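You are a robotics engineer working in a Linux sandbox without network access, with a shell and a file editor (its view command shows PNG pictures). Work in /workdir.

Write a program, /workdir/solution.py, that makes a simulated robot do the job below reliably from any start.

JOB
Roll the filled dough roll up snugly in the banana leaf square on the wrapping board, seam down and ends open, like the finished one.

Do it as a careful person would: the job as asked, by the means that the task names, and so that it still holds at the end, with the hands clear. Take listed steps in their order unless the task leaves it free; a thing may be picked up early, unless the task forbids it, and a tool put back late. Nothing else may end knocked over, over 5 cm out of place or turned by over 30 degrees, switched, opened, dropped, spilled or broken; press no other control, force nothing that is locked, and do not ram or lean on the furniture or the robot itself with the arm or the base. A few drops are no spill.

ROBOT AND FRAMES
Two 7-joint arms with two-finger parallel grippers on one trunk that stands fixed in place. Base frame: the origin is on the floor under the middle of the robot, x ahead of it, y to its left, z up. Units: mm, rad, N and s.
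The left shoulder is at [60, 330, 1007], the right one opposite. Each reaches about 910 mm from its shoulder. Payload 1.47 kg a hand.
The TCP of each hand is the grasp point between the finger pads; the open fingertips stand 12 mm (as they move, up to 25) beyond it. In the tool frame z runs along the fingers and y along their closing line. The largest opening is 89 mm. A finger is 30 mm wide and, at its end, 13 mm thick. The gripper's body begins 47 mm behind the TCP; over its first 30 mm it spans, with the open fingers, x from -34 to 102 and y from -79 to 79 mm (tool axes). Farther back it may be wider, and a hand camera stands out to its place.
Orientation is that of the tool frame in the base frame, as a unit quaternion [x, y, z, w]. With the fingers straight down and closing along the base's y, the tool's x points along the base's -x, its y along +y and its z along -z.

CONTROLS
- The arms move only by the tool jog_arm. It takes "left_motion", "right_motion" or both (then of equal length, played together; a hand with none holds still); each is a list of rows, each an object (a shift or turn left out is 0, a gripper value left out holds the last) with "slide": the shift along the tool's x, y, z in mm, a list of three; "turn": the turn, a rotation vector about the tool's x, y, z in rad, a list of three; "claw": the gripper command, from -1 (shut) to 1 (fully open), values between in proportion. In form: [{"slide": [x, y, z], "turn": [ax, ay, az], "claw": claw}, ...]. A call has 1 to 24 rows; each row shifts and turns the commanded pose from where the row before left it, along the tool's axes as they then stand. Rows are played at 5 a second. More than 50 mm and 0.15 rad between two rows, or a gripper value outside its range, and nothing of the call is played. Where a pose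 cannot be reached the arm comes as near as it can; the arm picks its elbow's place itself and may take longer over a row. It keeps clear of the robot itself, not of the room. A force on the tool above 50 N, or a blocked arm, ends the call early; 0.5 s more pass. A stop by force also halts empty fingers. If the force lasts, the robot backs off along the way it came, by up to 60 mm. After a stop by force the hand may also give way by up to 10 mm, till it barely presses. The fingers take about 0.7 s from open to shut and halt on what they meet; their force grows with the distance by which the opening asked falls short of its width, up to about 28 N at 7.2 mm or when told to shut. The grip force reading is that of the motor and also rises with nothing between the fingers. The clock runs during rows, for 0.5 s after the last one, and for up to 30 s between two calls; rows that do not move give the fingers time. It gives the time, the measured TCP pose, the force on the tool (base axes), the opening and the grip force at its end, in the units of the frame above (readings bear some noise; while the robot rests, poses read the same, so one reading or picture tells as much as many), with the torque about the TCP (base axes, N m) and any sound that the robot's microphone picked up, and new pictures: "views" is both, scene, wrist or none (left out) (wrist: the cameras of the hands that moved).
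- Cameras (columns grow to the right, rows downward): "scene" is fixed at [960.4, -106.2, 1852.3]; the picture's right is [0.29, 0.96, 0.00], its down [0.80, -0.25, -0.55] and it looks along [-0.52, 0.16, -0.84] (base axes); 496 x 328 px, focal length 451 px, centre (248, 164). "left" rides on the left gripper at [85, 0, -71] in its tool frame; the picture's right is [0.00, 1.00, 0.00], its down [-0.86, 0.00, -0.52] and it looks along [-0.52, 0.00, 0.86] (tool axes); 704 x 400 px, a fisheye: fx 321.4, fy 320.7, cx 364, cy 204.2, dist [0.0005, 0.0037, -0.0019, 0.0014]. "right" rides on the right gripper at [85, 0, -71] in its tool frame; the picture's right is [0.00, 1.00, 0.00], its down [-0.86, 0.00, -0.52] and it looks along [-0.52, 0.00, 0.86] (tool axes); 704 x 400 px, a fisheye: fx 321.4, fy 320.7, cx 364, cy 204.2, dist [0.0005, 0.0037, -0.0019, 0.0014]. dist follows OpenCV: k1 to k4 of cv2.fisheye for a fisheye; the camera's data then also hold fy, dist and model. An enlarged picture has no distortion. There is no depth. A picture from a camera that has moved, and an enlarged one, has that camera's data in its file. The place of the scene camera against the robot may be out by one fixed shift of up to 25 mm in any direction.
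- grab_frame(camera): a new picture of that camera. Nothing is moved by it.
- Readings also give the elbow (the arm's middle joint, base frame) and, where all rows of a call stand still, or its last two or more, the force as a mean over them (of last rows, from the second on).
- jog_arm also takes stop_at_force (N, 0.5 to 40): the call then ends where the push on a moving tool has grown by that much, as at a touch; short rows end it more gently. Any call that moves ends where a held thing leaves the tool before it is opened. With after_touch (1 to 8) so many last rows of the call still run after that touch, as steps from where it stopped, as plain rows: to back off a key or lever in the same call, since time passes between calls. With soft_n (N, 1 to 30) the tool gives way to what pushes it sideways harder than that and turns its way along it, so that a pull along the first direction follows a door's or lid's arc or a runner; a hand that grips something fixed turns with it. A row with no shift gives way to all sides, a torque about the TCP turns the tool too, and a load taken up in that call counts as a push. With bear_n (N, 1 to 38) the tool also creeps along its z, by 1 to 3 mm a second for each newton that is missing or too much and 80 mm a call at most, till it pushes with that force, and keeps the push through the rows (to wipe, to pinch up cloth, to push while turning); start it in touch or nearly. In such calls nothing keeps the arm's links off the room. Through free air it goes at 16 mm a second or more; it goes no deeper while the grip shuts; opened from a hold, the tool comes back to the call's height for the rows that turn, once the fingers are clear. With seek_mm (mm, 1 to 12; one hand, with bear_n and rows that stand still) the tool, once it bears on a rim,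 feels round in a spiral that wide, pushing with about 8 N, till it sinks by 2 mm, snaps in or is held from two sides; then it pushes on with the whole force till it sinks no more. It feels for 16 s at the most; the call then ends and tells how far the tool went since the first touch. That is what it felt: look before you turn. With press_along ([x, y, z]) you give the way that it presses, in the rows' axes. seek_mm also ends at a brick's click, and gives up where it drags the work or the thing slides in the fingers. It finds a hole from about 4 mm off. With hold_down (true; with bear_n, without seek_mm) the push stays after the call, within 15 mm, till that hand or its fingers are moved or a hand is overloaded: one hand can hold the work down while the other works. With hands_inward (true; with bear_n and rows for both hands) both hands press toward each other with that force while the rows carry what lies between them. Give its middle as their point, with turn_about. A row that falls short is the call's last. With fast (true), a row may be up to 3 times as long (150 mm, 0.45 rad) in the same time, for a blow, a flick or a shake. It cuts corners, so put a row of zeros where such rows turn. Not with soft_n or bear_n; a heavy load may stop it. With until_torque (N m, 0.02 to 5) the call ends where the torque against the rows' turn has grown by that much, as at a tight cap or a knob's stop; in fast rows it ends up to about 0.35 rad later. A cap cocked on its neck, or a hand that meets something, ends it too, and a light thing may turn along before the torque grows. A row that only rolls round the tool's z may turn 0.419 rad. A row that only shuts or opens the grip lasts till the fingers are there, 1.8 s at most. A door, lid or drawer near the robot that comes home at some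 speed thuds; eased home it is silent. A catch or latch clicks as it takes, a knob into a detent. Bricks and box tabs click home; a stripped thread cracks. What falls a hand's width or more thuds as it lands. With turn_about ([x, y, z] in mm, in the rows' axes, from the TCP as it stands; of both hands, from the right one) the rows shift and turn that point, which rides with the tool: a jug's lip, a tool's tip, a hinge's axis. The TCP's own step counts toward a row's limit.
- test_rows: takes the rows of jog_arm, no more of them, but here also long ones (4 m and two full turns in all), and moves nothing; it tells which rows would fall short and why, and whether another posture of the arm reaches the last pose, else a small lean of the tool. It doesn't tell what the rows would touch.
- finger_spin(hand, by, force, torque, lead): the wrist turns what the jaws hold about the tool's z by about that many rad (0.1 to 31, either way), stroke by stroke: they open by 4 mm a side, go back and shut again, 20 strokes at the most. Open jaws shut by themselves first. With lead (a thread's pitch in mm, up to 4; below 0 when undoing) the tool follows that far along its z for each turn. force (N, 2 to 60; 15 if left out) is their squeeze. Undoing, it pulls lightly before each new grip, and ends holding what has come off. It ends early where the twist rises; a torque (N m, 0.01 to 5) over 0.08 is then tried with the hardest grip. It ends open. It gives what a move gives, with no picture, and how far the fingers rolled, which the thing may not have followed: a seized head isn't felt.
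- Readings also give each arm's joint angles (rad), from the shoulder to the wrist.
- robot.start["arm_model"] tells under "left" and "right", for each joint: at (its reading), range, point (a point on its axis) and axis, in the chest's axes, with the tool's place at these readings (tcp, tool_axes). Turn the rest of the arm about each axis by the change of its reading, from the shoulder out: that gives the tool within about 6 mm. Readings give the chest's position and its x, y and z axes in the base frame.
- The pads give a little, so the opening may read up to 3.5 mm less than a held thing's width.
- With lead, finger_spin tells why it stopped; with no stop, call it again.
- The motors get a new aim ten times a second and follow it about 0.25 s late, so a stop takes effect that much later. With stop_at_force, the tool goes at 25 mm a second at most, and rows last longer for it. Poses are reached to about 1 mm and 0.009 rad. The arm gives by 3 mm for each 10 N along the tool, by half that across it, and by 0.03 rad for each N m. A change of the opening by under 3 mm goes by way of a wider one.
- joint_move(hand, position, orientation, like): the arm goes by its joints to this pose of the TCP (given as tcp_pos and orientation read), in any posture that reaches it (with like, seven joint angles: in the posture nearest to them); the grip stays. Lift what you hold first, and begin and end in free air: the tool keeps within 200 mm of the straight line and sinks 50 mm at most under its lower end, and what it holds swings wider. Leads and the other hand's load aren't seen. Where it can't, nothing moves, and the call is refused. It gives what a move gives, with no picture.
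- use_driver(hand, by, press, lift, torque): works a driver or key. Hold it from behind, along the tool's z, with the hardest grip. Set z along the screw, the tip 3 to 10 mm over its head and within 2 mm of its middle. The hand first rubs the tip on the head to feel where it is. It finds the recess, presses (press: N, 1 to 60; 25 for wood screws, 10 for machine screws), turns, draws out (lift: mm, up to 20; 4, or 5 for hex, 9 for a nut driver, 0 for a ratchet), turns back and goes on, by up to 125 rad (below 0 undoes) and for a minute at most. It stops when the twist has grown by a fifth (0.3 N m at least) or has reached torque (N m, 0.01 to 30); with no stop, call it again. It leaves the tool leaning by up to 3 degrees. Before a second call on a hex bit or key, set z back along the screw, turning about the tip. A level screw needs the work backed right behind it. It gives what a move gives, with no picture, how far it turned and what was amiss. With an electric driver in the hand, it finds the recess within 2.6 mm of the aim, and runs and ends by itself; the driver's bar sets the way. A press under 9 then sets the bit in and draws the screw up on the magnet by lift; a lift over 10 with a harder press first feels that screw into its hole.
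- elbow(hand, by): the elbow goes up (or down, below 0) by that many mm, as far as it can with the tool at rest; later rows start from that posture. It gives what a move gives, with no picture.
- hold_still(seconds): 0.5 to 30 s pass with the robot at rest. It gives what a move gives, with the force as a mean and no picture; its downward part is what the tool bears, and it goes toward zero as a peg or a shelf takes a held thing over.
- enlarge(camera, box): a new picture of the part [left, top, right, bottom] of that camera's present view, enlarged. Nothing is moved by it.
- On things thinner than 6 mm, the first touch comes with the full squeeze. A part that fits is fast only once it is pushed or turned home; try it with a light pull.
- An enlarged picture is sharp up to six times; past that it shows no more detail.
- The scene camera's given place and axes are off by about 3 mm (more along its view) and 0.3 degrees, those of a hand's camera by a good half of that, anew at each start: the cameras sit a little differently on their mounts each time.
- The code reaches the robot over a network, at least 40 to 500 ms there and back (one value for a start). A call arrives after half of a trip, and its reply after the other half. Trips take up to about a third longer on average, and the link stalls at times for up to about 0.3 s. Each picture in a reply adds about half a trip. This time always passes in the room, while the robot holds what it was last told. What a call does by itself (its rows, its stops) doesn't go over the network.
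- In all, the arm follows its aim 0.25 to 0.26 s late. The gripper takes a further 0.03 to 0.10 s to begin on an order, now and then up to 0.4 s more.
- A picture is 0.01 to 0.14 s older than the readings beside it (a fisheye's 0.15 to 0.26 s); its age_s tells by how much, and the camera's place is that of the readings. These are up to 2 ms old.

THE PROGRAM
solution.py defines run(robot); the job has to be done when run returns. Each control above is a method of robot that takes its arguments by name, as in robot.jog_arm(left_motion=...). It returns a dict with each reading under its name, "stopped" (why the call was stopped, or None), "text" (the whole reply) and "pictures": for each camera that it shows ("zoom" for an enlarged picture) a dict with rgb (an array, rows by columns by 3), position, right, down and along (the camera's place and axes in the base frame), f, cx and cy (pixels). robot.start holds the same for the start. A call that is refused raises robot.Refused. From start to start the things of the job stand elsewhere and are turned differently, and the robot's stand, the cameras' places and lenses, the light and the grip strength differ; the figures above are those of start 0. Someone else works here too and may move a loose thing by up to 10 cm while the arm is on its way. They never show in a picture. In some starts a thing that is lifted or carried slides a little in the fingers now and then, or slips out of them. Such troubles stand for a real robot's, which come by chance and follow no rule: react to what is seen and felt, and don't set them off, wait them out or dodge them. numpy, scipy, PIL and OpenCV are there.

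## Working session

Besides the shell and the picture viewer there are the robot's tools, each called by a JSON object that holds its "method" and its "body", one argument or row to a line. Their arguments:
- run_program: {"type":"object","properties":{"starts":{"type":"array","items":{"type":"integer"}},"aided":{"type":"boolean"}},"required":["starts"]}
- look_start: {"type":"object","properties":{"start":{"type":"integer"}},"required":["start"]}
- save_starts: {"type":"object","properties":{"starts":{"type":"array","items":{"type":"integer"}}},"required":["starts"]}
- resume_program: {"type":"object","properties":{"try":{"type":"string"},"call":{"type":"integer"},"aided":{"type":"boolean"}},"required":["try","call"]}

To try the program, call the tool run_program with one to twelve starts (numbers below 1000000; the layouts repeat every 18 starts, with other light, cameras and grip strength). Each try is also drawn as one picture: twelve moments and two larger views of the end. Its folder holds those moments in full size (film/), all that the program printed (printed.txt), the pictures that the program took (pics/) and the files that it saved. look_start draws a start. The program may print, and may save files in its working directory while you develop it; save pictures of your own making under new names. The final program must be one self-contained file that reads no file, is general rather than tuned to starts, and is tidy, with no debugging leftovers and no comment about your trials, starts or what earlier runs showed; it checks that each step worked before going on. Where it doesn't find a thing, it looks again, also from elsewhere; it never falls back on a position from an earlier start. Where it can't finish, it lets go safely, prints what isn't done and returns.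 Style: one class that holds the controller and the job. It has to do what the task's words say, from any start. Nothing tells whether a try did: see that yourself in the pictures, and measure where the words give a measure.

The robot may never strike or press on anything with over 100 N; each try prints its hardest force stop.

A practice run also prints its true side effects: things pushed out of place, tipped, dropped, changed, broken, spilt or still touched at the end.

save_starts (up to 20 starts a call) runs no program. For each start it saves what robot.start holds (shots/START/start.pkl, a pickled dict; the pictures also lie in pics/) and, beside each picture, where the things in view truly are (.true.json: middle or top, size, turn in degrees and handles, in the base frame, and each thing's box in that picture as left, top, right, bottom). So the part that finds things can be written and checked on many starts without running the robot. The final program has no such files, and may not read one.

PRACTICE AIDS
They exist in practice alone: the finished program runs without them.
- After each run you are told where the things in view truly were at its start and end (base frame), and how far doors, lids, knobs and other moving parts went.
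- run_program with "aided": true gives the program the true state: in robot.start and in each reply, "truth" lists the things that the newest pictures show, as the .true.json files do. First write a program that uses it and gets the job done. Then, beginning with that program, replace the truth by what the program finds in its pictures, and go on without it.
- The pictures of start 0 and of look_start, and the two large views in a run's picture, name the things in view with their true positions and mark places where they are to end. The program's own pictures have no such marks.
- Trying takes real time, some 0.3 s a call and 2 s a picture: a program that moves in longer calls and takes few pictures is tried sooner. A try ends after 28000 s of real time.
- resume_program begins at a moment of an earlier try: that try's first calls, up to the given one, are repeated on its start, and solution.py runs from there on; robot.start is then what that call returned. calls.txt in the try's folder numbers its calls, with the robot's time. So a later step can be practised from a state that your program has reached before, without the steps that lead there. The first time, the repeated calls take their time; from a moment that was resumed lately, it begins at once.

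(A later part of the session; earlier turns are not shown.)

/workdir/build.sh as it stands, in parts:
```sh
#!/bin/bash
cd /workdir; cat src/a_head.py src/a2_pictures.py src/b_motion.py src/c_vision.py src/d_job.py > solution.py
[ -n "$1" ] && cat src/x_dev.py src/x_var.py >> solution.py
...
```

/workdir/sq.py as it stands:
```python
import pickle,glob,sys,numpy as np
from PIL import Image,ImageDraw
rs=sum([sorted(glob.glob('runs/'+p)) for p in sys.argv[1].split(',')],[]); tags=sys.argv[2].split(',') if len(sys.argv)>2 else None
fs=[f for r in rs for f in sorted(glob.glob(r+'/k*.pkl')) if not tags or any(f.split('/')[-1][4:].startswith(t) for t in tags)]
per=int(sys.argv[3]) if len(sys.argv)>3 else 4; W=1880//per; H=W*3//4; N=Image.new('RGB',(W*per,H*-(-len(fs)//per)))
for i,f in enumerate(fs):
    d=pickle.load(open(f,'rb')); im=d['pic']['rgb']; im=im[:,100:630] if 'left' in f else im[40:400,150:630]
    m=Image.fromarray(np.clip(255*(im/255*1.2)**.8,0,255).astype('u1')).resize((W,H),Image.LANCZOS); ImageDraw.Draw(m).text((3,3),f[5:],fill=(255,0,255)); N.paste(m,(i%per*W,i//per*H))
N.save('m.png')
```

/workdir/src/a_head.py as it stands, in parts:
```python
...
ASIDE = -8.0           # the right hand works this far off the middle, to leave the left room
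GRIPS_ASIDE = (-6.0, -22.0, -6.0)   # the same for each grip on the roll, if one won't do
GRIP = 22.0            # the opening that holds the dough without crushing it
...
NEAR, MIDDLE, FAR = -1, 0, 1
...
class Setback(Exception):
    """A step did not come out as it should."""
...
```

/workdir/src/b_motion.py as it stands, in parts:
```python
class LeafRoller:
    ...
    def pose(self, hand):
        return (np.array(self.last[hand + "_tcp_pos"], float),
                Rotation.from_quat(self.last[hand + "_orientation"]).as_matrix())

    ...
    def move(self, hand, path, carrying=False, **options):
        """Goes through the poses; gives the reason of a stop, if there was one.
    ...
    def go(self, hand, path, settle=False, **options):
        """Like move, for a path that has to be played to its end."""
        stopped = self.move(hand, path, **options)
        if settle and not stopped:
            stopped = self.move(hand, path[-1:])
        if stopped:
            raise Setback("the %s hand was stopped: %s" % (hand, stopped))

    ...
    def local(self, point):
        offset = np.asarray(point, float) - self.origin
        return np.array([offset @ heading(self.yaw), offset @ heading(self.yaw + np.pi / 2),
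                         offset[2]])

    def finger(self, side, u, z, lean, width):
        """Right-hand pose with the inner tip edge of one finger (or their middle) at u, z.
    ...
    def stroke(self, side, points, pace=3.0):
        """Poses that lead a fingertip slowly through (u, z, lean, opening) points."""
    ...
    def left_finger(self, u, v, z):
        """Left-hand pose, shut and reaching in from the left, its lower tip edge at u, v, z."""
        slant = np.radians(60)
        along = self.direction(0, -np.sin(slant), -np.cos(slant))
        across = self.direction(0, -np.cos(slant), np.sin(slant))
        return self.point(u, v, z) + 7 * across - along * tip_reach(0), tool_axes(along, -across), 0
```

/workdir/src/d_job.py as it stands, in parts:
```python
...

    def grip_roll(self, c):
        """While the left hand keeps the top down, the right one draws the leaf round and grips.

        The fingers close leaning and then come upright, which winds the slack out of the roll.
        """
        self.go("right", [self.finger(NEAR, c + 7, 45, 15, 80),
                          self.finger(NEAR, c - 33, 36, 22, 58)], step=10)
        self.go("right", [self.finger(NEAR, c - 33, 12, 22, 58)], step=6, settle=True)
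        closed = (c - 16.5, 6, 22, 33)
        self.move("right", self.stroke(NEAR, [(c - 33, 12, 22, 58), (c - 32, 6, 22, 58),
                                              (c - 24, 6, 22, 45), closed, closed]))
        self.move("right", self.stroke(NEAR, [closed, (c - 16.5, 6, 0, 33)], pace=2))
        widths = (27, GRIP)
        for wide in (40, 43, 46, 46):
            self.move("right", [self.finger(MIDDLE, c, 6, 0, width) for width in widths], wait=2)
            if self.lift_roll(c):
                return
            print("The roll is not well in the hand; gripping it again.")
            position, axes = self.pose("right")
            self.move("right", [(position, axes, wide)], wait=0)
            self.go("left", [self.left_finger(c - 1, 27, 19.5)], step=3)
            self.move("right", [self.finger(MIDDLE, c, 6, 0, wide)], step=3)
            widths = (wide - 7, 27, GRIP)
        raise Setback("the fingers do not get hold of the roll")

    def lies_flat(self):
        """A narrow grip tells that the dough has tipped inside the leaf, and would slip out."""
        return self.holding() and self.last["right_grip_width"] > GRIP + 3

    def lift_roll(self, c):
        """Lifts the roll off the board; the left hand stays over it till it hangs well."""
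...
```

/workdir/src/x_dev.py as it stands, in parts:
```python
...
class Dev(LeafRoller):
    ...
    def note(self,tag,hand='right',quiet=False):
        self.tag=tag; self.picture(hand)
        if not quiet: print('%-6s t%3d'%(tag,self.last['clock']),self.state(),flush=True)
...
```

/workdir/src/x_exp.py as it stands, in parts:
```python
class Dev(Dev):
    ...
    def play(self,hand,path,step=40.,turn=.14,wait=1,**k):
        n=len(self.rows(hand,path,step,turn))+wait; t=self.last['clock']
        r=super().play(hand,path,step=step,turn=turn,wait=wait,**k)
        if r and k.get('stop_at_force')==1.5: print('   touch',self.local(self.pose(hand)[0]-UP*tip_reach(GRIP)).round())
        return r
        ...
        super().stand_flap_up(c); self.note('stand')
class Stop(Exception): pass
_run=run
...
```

```bash
cd /workdir; diff xp/src_071/d_job.py src/d_job.py; for r in 074_start44 074_start6 074_start7 073_start1 072_start1; do echo == $r; cat runs/$r/printed.txt | cut -c1-220; done; python3 sq.py '074_start44,074_start6,074_start7,074_start15' let,grip,hang 4
```

```text
133c133
<                 in_place = (abs(flap - SHORT_FLAP) < 2 + slack and abs(aside) < 4 + slack
---
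>                 in_place = (-2 - slack < flap - SHORT_FLAP < 1.3 + slack and abs(aside) < 4 + slack
179c179
<         """Lets the dough go, the short flap leaning on the far finger; gives the dough's u."""
---
>         """Lets the dough go, the far finger keeping the short flap up; gives the dough's u."""
182,185c182
<         return self.dough_on_leaf(c)
< 
<     def fold_short_flap(self, c):
<         """Lays the short flap over the dough; tells whether the left hand keeps it there."""
---
>         c = self.dough_on_leaf(c)
189,190c186,191
<         self.trace(FAR, [(c + 19, 19, 0, 70), (c + 13, 25, 0, 70), (c + 3, 24, 0, 70),
<                          (c - 5, 22, 0, 70)])
---
>         self.trace(FAR, [(c + 19, 19, 0, 70), (c + 13, 25, 0, 70)])
>         return c
> 
>     def fold_short_flap(self, c):
>         """Lays the short flap over the dough; tells whether the left hand keeps it there."""
>         self.trace(FAR, [(c + 13, 25, 0, 70), (c + 3, 24, 0, 70), (c - 5, 22, 0, 70)])
235,236c236,237
<         return (self.leaf_share(picture, (0, c - 35), (-55, -20), 0) < 0.2
<                 and self.leaf_share(picture, (c + 15, c + 30), (-50, -20), 12) > 0.5)
---
>         return (not self.long_flap_open(picture)
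>                 and self.leaf_share(picture, (c + 5, c + 20), (-50, -25), 15) > 0.5)
238,239c239,240
<     def reopen(self, c):
<         """Lets both flaps spring open and puts the far finger behind the short one again.
---
>     def stand_flap_up(self, c):
>         """The short flap keeps some of its bend: the far finger takes its edge and swings it up.
241c242
<         That flap keeps some of its bend, so its edge stands up for the finger to lift.
---
>         The near finger stays where it came down, so as not to drag the leaf along.
242a244,254
>         beyond, radius = c + self.short_flap + 4, self.short_flap - 17
>         arc = [(c + 10 + radius * np.cos(angle), max(radius * np.sin(angle) - 12, 1.5))
>                for angle in np.radians((18, 35, 50, 65, 83))]
>         self.go("right", [self.finger(FAR, beyond, 60, 0, 88)], step=15, wait=0)
>         self.go("right", [self.finger(FAR, beyond, 8, 0, 88)], step=8, settle=True)
>         self.move("right", [self.finger(FAR, beyond, 1.5, 0, 88)], step=1.5, stop_at_force=2)
>         self.trace(FAR, [(u, z, 0, 88 - beyond + u) for u, z in [(beyond, 1.5)] + arc])
> 
>     def reopen(self, c):
>         """Lets both flaps spring open and puts the far finger behind the short one again."""
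>         above = self.finger(FAR, c + 20, 75, 0, 87)
245,246c257,262
<                           self.finger(NEAR, c - 60, 50, 15, 80),
<                           self.finger(FAR, c + 20, 75, 0, 87)], step=8, wait=3)
---
>                           self.finger(NEAR, c - 60, 50, 15, 80), above], step=8, wait=3)
>         if not self.long_flap_open(self.picture()):       # it clings to the dough: peel it off
>             self.stand_flap_up(c)
>             peel = ((c + 12, 32), (c - 5, 32), (c - 40, 35), (c - 40, 75))
>             self.go("right", [self.finger(FAR, u, z, 0, 87) for u, z in peel] + [above], step=4,
>                     wait=3)
248,251c264,266
<         self.go("right", [self.finger(FAR, c + 68, 60, 0, 87)], step=15, wait=0)
<         self.go("right", [self.finger(FAR, c + 68, 4, 0, 87)], step=8, settle=True)
<         self.trace(FAR, [(c + 68, 4, 0, 87), (c + 56, 4, 0, 75), (c + 40, 16, 0, 59),
<                          (c + 25, 8, 0, 44), (c + 16, 5, 0, 33), (c + 17, 6, 0, 70)])
---
>         self.aside = ASIDE
>         self.stand_flap_up(c)
>         self.go("right", [self.finger(FAR, c + 13, 25, 0, 70)], step=3, wait=3)
269d283
<         self.aside = GRIP_ASIDE
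277c291,292
<         for widths in ((27, GRIP), (40, 40, 40, 33, 27, GRIP), (46, 46, 46, 36, 29, GRIP)):
---
>         widths = (27, GRIP)
>         for wide in (40, 43, 46, 46):
279,284c294,316
<             if self.holding() and self.last["right_grip_width"] > GRIP + 3:
<                 break      # any narrower, and the dough has tipped inside the leaf
<         if not self.holding():
<             raise Setback("the fingers missed the roll")
<         self.go("left", [self.left_finger(c, 30, 24), self.left_finger(c, 130, 100)], step=45,
<                 wait=0)
---
>             if self.lift_roll(c):
>                 return
>             print("The roll is not well in the hand; gripping it again.")
>             position, axes = self.pose("right")
>             self.move("right", [(position, axes, wide)], wait=0)
>             self.go("left", [self.left_finger(c - 1, 27, 19.5)], step=3)
>             self.move("right", [self.finger(MIDDLE, c, 6, 0, wide)], step=3)
>             widths = (wide - 7, 27, GRIP)
>         raise Setback("the fingers do not get hold of the roll")
> 
>     def lies_flat(self):
>         """A narrow grip tells that the dough has tipped inside the leaf, and would slip out."""
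>         return self.holding() and self.last["right_grip_width"] > GRIP + 3
> 
>     def lift_roll(self, c):
>         """Lifts the roll off the board; the left hand stays over it till it hangs well."""
>         if not self.lies_flat():
>             return False
>         self.go("left", [self.left_finger(c, 27, 34)], step=8, wait=0)
>         if self.carry([self.finger(MIDDLE, c, 16, 0, GRIP)], step=2.5, wait=2) and self.lies_flat():
>             self.go("left", [self.left_finger(c, 130, 100)], step=45, wait=0)
>             return True
>         return False
304,305c336,337
<         self.carry_roll([(c, 45), (-50, 45), (-48, 5)], 25)
<         self.carry_roll([(-29, 5), (-14, 12)], 6)
---
>         self.carry_roll([(c, 45), (-50, 45), (-48, 2.5)], 25)
>         self.carry_roll([(-36, 2.5), (-25, 2.5), (-19, 5.5), (-12, 12)], 5)
332c364,365
<         for _ in range(3):
---
>         for aside in GRIPS_ASIDE:
>             self.aside = aside
== 074_start44
variant {}
cal [ 0.5 -0.1  0. ]
nudged
long 91.1 dv 4
overh t176 c 71.8 (-22 -53 -2) (84 -59 10) (-16 62 -1) (88 56 5) top 29 D [71.3 -1.6  9. ] y0 t1
let (46 -57 9) (102 -59 10) (52 58 10) (106 56 11) top 21 D [74.3 -1.3  9. ] y0 t2
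   w 23.8 5.7
grip   t239 (60 -56 8) (118 -50 6) (46 54 17) (104 64 1) top 24 D [77.1  1.9  9. ] y6 t12
   lifted False 23.8 5.7
The roll is not well in the hand; gripping it again.
   w 26.6 15.6
grip   t246 (57 -60 11) (102 -56 0) (45 53 7) (102 58 0) top 27 D [69.3 -1.7 10. ] y0 t19
   lifted True 26.6 14.5
hang (-57 -58 10) (-16 -55 -6) (-71 54 12) (-20 59 -11) top 27 D [-47.   -0.7  10. ] y0 t19
roll t292 30..81 (40 -59 7) (83 -54 7) (26 55 18) (77 61 0) top 27 D [51.2 -0.9  9. ] y-1 t10
The free end has sprung out; turning it under again.
   w 26.3 16.2
grip   t327 (40 -60 8) (91 -50 4) (26 53 21) (82 64 0) top 23 D [52.3 -1.9  9. ] y-1 t13
   lifted True 26.3 13.9
hang (-59 -58 5) (-13 -47 -13) (-75 55 16) (-22 66 -6) top 21 D [-48.1   0.3   6. ] y-1 t14
   touch [  1. -23.  11.]
   touch [  6. -22.  11.]
   touch [  9. -22.  13.]
roll t378 31..69 (40 -59 11) (69 -58 5) (28 55 12) (69 63 5) top 26 D [52.3 -1.9 10. ] y0 t6
roll t420 31..69 (40 -59 11) (69 -58 5) (28 55 12) (69 63 4) top 25 D [51.3 -1.9 10. ] y0 t5
The roll lies closed on the board, seam down.
== 074_start6
variant {}
cal [-1.2  0.3 -0. ]
   STOP t47 stopped in row 9 (right hand): the held thing left the tool; the comma move carry
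   hold? False 22.0 0.1 stopped in row 9 (right hand): the held thing left the tool; t 47.4
   hold? False 22.0 0.1 stopped in row 9 (right hand): the held thing left the tool; t 47.4
The dough is not in the hand; looking for it again.
nudged
long 90.0 dv 6
overh t184 c 71.2 (-22 -51 -2) (84 -57 11) (-16 64 -1) (88 58 5) top 29 D [71.3  0.3  9. ] y-1 t2
let (43 -54 9) (100 -57 9) (48 60 6) (105 58 10) top 19 D [71.3  0.3  9. ] y-1 t3
   w 21.9 2.7
grip   t238 (65 -58 17) (116 -52 7) (52 58 13) (113 61 8) top 26 D [79.8  0.6  9. ] y3 t11
   hold? False 21.9 2.7 None t 238.6
   lifted False 21.9 2.7
The roll is not well in the hand; gripping it again.
   w 27.0 18.7
grip   t245 (54 -56 9) (101 -55 3) (50 58 10) (105 58 2) top 27 D [69.2 -0.5 10. ] y-1 t11
   lifted True 27.0 18.4
hang (-63 -57 11) (-19 -55 -6) (-64 58 12) (-16 60 -4) top 28 D [-47.6   0.5  13. ] y-1 t10
roll t286 36..67 (39 -59 15) (68 -57 10) (33 58 15) (68 60 5) top 26 D [51.5 -0.4  9. ] y-1 t1
roll t328 36..67 (39 -59 15) (68 -57 10) (33 58 15) (68 60 5) top 26 D [51.5 -0.4  9. ] y-1 t1
The roll lies closed on the board, seam down.
== 074_start7
variant {}
cal [-0.4 -0.4  0. ]
nudged
   hold? False 22.1 0.1 None t 75.2
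The dough is not in the hand; looking for it again.
   hold? False 22.1 0.0 None t 95.0
The dough is not in the hand; looking for it again.
long 92.4 dv 0
overh t171 c 71.1 (-23 -57 -2) (82 -61 12) (-19 58 -1) (86 54 9) top 33 D [70.9 -2.2  9. ] y1 t9
let (44 -59 11) (102 -60 13) (45 55 10) (105 55 12) top 20 D [71.6 -2.9  9. ] y1 t8
   w 26.9 15.8
grip   t216 (59 -61 9) (112 -57 0) (53 54 9) (111 58 0) top 27 D [72.9 -4.4  9. ] y1 t6
   lifted True 26.4 15.5
hang (-60 -61 4) (-14 -58 -18) (-64 54 4) (-18 58 -18) top 22 D [-47.5  -4.8   4. ] y0 t8
roll t256 36..68 (36 -62 10) (65 -64 9) (34 54 12) (70 56 9) top 27 D [51.7 -4.6  9. ] y0 t2
roll t296 36..68 (35 -61 8) (65 -63 9) (34 54 11) (70 56 9) top 26 D [51.7 -4.6  9. ] y0 t2
The roll lies closed on the board, seam down.
== 073_start1
variant {'ESC': 1}
   refused 0 hover the right arm found no way
cal [-0.4 -2.1  0. ]
long 90.1 dv 4
overh t147 c 70.8 (-23 -53 -2) (82 -60 12) (-15 62 0) (88 55 6) top 33 D [71.3 -2.   9. ] y0 t1
A flap has sprung back; folding both again.
long 89.2 dv 4
stand  t202 (-22 -53 -5) (85 -60 23) (-15 61 -3) (88 54 5) top 49 D [71.3 -2.   9. ] y0 t0
long 89.0 dv 4
overh t227 c 70.7 (-22 -53 -5) (82 -60 12) (-15 61 -3) (88 55 6) top 33 D [71.3 -2.   9. ] y0 t1
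let (42 -58 14) (96 -59 14) (46 57 15) (98 56 13) top 21 D [71.3 -2.   9. ] y1 t0
   w 26.3 14.0
grip   t281 (56 -58 12) (110 -46 1) (46 56 5) (103 65 2) top 27 D [72.  -2.7  9. ] y0 t15
   lifted True 25.9 13.9
hang (-61 -58 9) (-14 -47 -8) (-71 55 1) (-22 65 -3) top 24 D [-47.8  -2.8   7. ] y0 t15
   touch [-3. -4. 11.]
roll t326 32..68 (34 -60 9) (68 -62 6) (30 55 8) (69 64 9) top 27 D [54.2 -3.7 11. ] y0 t17
roll t370 32..69 (34 -60 9) (68 -62 6) (30 55 7) (70 63 8) top 26 D [54.2 -3.7 11. ] y-1 t15
The roll lies closed on the board, seam down.
== 072_start1
variant {'REFOLD': 1}
   refused 0 hover the right arm found no way
cal [-0.4 -2.2  0. ]
long 91.5 dv -2
overh t148 c 72.4 (-20 -59 -1) (85 -60 6) (-18 55 -1) (86 54 4) top 34 D [72.3 -0.8  9. ] y1 t6
A flap has sprung back; folding both again.
long 89.6 dv -1
long 89.3 dv -1
overh t224 c 72.7 (-18 -59 -5) (85 -60 6) (-15 57 -5) (87 55 10) top 34 D [72.3 -0.8  9. ] y1 t6
let (44 -60 7) (102 -62 16) (48 55 11) (107 52 14) top 19 D [72.3 -0.8  9. ] y1 t6
   w 26.0 13.6
grip   t284 (52 -60 3) (103 -60 0) (52 53 6) (104 54 0) top 23 D [71.5 -2.9  9. ] y0 t16
   lifted True 26.0 13.3
hang (-67 -61 5) (-21 -61 -5) (-67 52 7) (-21 53 -7) top 26 D [-49.   -3.6  12. ] y0 t16
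roll t327 32..69 (32 -61 3) (69 -62 5) (30 53 13) (70 55 7) top 25 D [50.2 -2.9  9. ] y0 t10
roll t370 31..69 (32 -61 8) (69 -62 5) (30 52 13) (70 55 7) top 24 D [50.2 -2.9  9. ] y0 t9
The roll lies closed on the board, seam down.
```

View /workdir/m.png

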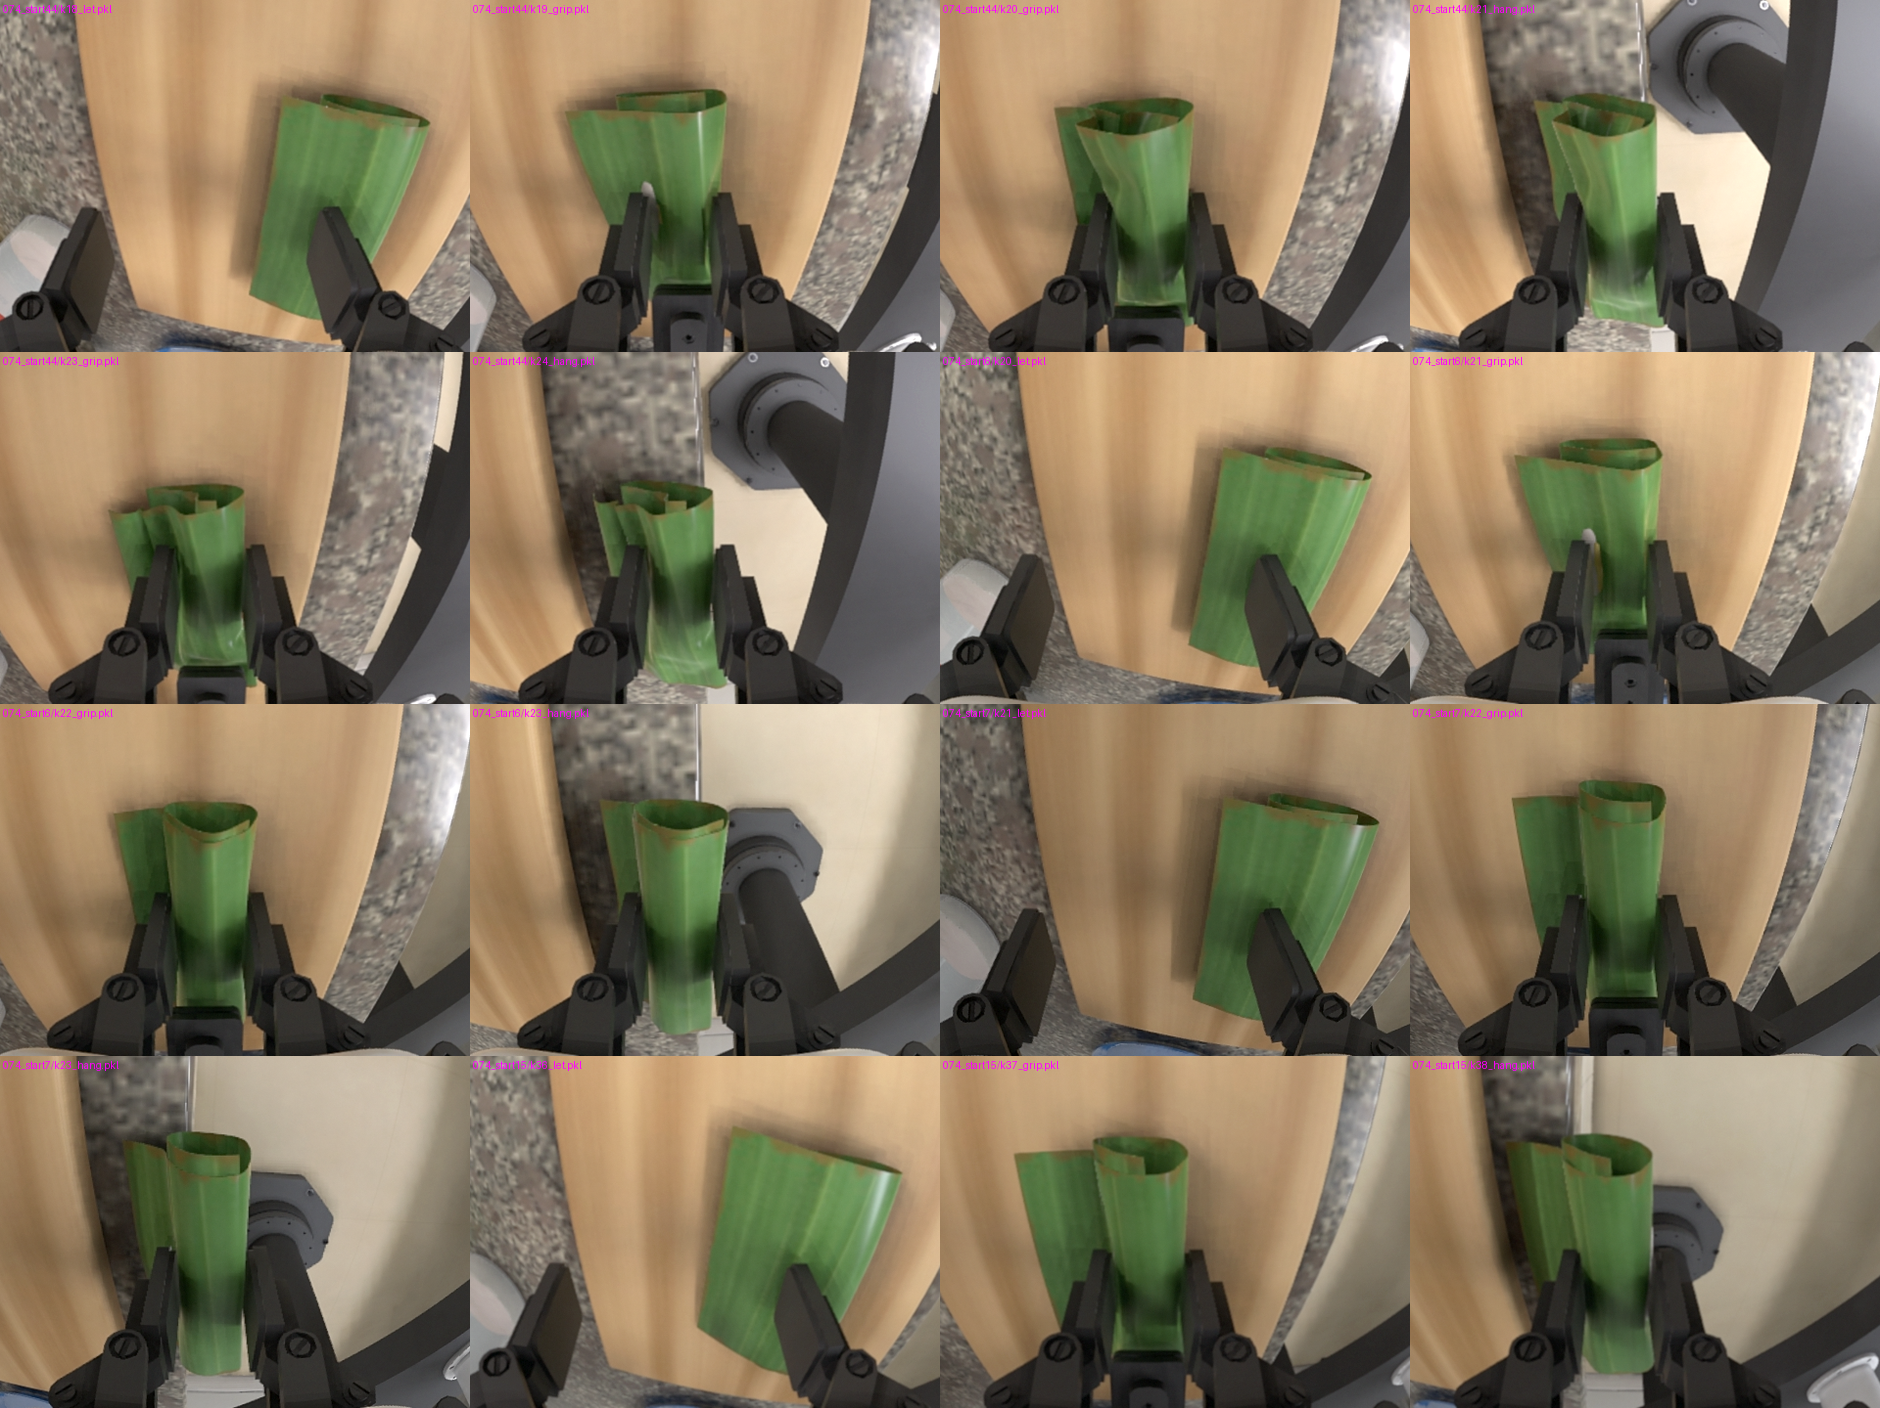

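```bash
cd /workdir; nproc; python3 - <<'E'
import glob,os,time,collections
g=collections.defaultdict(list)
for d in glob.glob('runs/*_*'):
    fs=glob.glob(d+'/*')
    if not os.path.exists(d+'/calls.txt'): continue
    ts=[os.path.getmtime(f) for f in fs]
    last=open(d+'/calls.txt').read().strip().split('\n')[-1][:40]
    g[d[5:8]].append((min(ts),max(ts),last))
for k in sorted(g)[-22:]:
    v=g[k]; print(k,len(v),time.strftime('%H:%M',time.gmtime(min(x[0] for x in v))),sorted(int((x[1]-min(y[0] for y in v))/60) for x in v))
E
ls runs/074_start7; tail -3 runs/074_start7/calls.txt | cut -c1-200; grep -n "closed = " runs/073_start1/solution.py; grep -h "^let\|^grip\|^   w\|^long" runs/073_start{2,6,7,8,9,10,13,17,48,49}/printed.txt | cut -c1-140
```

```text
2
051 6 00:00 [29964568, 29964569, 29964570, 29964570, 29964570, 29964571]
052 8 00:00 [29964594, 29964594, 29964594, 29964595, 29964595, 29964595, 29964596, 29964598]
053 8 00:00 [29964617, 29964617, 29964618, 29964618, 29964618, 29964619, 29964619, 29964621]
054 10 00:00 [29964662, 29964662, 29964663, 29964665, 29964666, 29964666, 29964666, 29964667, 29964667, 29964669]
055 1 00:00 [29964684]
056 1 00:00 [29964697]
057 12 00:00 [29964716, 29964719, 29964719, 29964720, 29964721, 29964721, 29964722, 29964722, 29964722, 29964722, 29964723, 29964723]
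058 12 00:00 [29964744, 29964747, 29964748, 29964748, 29964749, 29964750, 29964750, 29964751, 29964751, 29964752, 29964753, 29964753]
059 12 00:00 [29964766, 29964767, 29964767, 29964783, 29964785, 29964785, 29964786, 29964787, 29964791, 29964792, 29964794, 29964795]
060 12 00:00 [29964811, 29964819, 29964820, 29964823, 29964823, 29964824, 29964828, 29964828, 29964829, 29964829, 29964831, 29964831]
061 12 00:00 [29964868, 29964868, 29964870, 29964870, 29964872, 29964872, 29964874, 29964874, 29964876, 29964878, 29964878, 29964881]
062 12 00:00 [29964906, 29964923, 29964923, 29964925, 29964925, 29964925, 29964926, 29964926, 29964928, 29964928, 29964929, 29964929]
063 12 00:00 [29964960, 29964960, 29964961, 29964962, 29964962, 29964962, 29964962, 29964963, 29964963, 29964964, 29964966, 29964966]
064 1 00:00 [29964991]
065 12 00:00 [29965003, 29965016, 29965017, 29965018, 29965018, 29965018, 29965018, 29965019, 29965019, 29965020, 29965022, 29965030]
066 1 00:00 [29965049]
067 1 00:00 [29965062]
070 1 00:00 [29965106]
071 12 00:00 [29965129, 29965131, 29965131, 29965131, 29965132, 29965132, 29965132, 29965133, 29965133, 29965133, 29965133, 29965135]
072 12 00:00 [29965163, 29965165, 29965166, 29965166, 29965167, 29965167, 29965168, 29965170, 29965173, 29965173, 29965189, 29965189]
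073 12 00:00 [29965214, 29965214, 29965216, 29965216, 29965217, 29965217, 29965219, 29965220, 29965220, 29965222, 29965225, 29965226]
074 12 00:00 [29965252, 29965253, 29965256, 29965256, 29965256, 29965258, 29965264, 29965264, 29965265, 29965268, 29965269, 29965269]
calls.txt
film
film.png
k00_wide_views.pkl
k01_calibrate.pkl
k02_calibrate.pkl
k03_survey.pkl
k04_locate_dough.pkl
k05_locate_dough.pkl
k06_locate_dough.pkl
k07_locate_dough.pkl
k08_lay_dough.pkl
k09_survey.pkl
k10_locate_dough.pkl
k11_locate_dough.pkl
k12_survey.pkl
k13_locate_dough.pkl
k14_locate_dough.pkl
k15_lay_dough.pkl
k16_survey.pkl
k17_survey.pkl
k18_dough_on_leaf.pkl
k19_overh.pkl
k20_down.pkl
k21_let.pkl
k22_grip.pkl
k23_hang.pkl
k24_see_roll.pkl
k25_see_roll.pkl
pics
printed.txt
s25_roll.png
s26_roll.png
solution.py
169 297.0 s grab_frame
170 297.1 s enlarge
171 298.9 s jog_arm
843:        closed = (c - 16.5, 6, 22, 36)
long 91.5 dv 4
let (46 -58 12) (106 -60 11) (50 57 14) (110 55 9) top 19 D [71.3  0.5  9. ] y1 t4
   w 26.3 12.6
grip   t208 (58 -57 8) (105 -55 0) (52 58 8) (113 58 0) top 31 D [71.3  0.5  9. ] y1 t2
long 90.3 dv 1
let (50 -58 9) (112 -56 7) (48 57 14) (107 59 8) top 20 D [69.8 -0.2  9. ] y1 t2
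   w 26.0 16.6
grip   t183 (56 -57 12) (103 -54 0) (49 57 11) (105 61 0) top 26 D [69.1  0.5  9. ] y-1 t1
long 89.8 dv 5
let (45 -58 14) (104 -58 11) (49 57 9) (104 57 11) top 21 D [71. -2.  9.] y1 t1
   w 26.7 15.3
grip   t202 (59 -59 3) (101 -53 0) (50 56 7) (106 60 0) top 30 D [71. -2. 10.] y1 t2
long 85.1 dv -6
let (44 -62 11) (96 -67 11) (46 53 12) (105 48 10) top 19 D [67.  -2.3  9. ] y-1 t1
   w 26.4 16.3
grip   t245 (55 -63 12) (101 -61 8) (45 49 6) (94 53 0) top 26 D [67.  -2.3  9. ] y-1 t9
   w 26.1 16.0
grip   t330 (42 -64 12) (78 -62 5) (26 46 11) (72 53 1) top 24 D [51.  -3.3  9. ] y1 t2
   w 26.5 17.3
grip   t414 (37 -66 6) (74 -65 5) (24 45 11) (69 49 13) top 29 D [51.1 -5.3 10. ] y1 t4
long 92.2 dv -3
long 91.1 dv -3
long 92.3 dv -4
let (38 -59 8) (103 -57 7) (34 55 8) (96 57 10) top 20 D [70.1 -1.6  9. ] y2 t7
   w 25.7 16.7
grip   t270 (44 -58 5) (99 -57 0) (41 57 0) (98 57 1) top 21 D [72.2 -0.8 10. ] y1 t25
long 87.2 dv -3
long 84.0 dv -3
long 83.2 dv 4
let (35 -58 13) (88 -58 24) (38 58 8) (90 57 19) top 24 D [62.2  0.1  9. ] y-2 t7
   w 26.1 17.0
grip   t241 (48 -58 7) (90 -56 0) (41 56 9) (95 58 0) top 30 D [62.2  0.1  9. ] y-1 t5
long 85.1 dv -11
let (48 -64 7) (96 -64 15) (41 51 4) (96 52 15) top 20 D [68.5 -1.8  9. ] y-1 t4
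   w 26.4 10.6
grip   t293 (54 -62 14) (98 -62 8) (45 52 3) (96 52 0) top 25 D [69.2 -1.   9. ] y-1 t13
   w 26.8 9.9
grip   t375 (33 -62 14) (81 -64 5) (29 51 9) (91 44 0) top 22 D [52.1 -1.4  9. ] y-1 t6
   w 26.7 10.0
grip   t452 (32 -61 14) (82 -62 11) (29 52 3) (68 55 12) top 24 D [52.1 -1.4 10. ] y-1 t3
long 89.9 dv 2
long 88.8 dv 2
long 88.5 dv 2
let (41 -58 14) (95 -57 12) (42 58 12) (95 58 15) top 20 D [70.2 -2.3  9. ] y0 t4
   w 27.0 17.8
grip   t237 (60 -58 7) (99 -53 0) (52 58 13) (105 61 0) top 31 D [72.4 -3.   9. ] y-1 t4
long 86.0 dv 1
let (41 -59 12) (94 -58 13) (40 57 10) (94 56 14) top 20 D [67.  -1.6  9. ] y0 t5
   w 26.7 11.8
grip   t209 (54 -58 12) (96 -56 0) (48 56 8) (101 58 2) top 29 D [68.4 -1.6  9. ] y0 t6
long 91.5 dv 5
let (43 -56 13) (101 -58 9) (46 58 8) (104 57 10) top 22 D [70.1 -0.9  9. ] y1 t5
   w 26.8 15.1
grip   t307 (57 -57 8) (100 -56 0) (53 58 9) (110 58 0) top 29 D [71.5 -0.7 10. ] y2 t7
```

```bash
cd /workdir; mkdir -p xp/src_074; cp src/*.py xp/src_074/; python3 - <<'E'
p='src/d_job.py'; s=open(p).read()
old=s[s.index('    def grip_roll(self, c):'):s.index('    def lies_flat(self):')]
new='''    def wind(self, c, width):
        """The leaning fingers come upright; tells whether the far one got down past the dough."""
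        path = self.stroke(NEAR, [(c - 16.5, 6, 22, width), (c - 16.5, 6, 0, width)], pace=2)
        return not self.move("right", path, stop_at_force=GUARD)

    def recentre(self, c):
        """The far finger goes down wide of the dough and pushes it back; the hand leans again."""
        for wide in (42, 50):
            self.move("right", [self.finger(NEAR, c - 16.5, 6, 22, wide)], turn=0.08, wait=2)
            if self.wind(c, wide):
                break
        self.move("right", [self.finger(MIDDLE, c, 6, 0, width) for width in (36, 31, 27)], wait=2)
        self.move("right", self.stroke(NEAR, [(c - 16.5, 6, 0, 33), (c - 16.5, 6, 22, 33)]))

    def grip_roll(self, c):
        """While the left hand keeps the top down, the right one draws the leaf round and grips.

        The fingers close leaning and then come upright, which winds the slack out of the roll.
        """
        self.go("right", [self.finger(NEAR, c + 7, 45, 15, 80),
                          self.finger(NEAR, c - 33, 36, 22, 58)], step=10)
        self.go("right", [self.finger(NEAR, c - 33, 12, 22, 58)], step=6, settle=True)
        closed = (c - 16.5, 6, 22, 36 if TWICE else 33)
        self.move("right", self.stroke(NEAR, [(c - 33, 12, 22, 58), (c - 32, 6, 22, 58),
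                                              (c - 24, 6, 22, 45), closed, closed]))
        if TWICE:
            self.wind(c, 37)
            self.move("right", [self.finger(MIDDLE, c, 6, 0, width) for width in (31, 27)], wait=2)
            self.move("right", self.stroke(NEAR, [(c - 16.5, 6, 0, 33), (c - 16.5, 6, 22, 33)]))
        for width in (33, 33, 36, 42):
            if self.wind(c, width):
                self.move("right", [self.finger(MIDDLE, c, 6, 0, width) for width in (27, GRIP)],
                          wait=2)
                if self.lift_roll(c):
                    return
                position, axes = self.pose("right")
                self.move("right", [(position, axes, 40)], wait=0)
                self.go("left", [self.left_finger(c - 1, 27, 19.5)], step=3)
            print("The dough has shifted inside the leaf; gripping it again.")
            self.recentre(c)
        raise Setback("the fingers do not get hold of the roll")

'''
s=s.replace(old,new); open(p,'w').write(s)
p='src/a_head.py'; s=open(p).read()
s=s.replace("GRIPS_ASIDE = (-6.0, -22.0, -6.0) ","GUARD, TWICE = 1.5, 0\nGRIPS_ASIDE = (-4.0, -22.0, -4.0) "); open(p,'w').write(s)
E
cat > src/x_var.py <<'E'
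T=dict(TWICE=1)
VARIANTS={6:T,11:T,12:T,13:T,3:T,-1:{}}
E
python3 - <<'E'
p='/workdir/src/x_exp.py'; s=open(p).read()
s=s.replace("class Stop(Exception): pass",'''    def short(self,tag):
        self.note(tag,quiet=True); d=self.T.get('filled dough roll'); t=self.T.get('banana leaf square')
        if d and t:
            P=np.array([self.local(c) for c in t['corners']]); P=P[np.lexsort((P[:,0],P[:,1]>0))]
            print('  ',tag,'D %+.1f t%d'%(self.local(d['centre'])[0]-self.c,d['tilt']),(P[:,0]-self.c).round().astype(int),'top %d'%(t['top_z']-818),'F %.1f'%self.last['right_ft_force'][2],'L %.1f'%self.last['left_ft_force'][2])
    def wind(self,c,w):
        self.short('lean'); r=super().wind(c,w)
        if not r: print('   guard at lean %.0f'%np.degrees(np.arccos(-self.pose('right')[1][2,2])))
        self.short('up%d'%w); return r
    def press_flat(self):
        if not globals().get('FULL'): print('CLOSED'); raise Stop()
        super().press_flat()
    def seam_holds(self):
        r=super().seam_holds()
        if not r and not globals().get('FULL'): print('SPRUNG'); raise Stop()
        return r
class Stop(Exception): pass''')
s=s.replace("if r and k.get('stop_at_force')==1.5:","if r and k.get('stop_at_force')==1.5 and k.get('carrying'):")
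open(p,'w').write(s)
E
./build.sh exp
```

```text
(no output)
```

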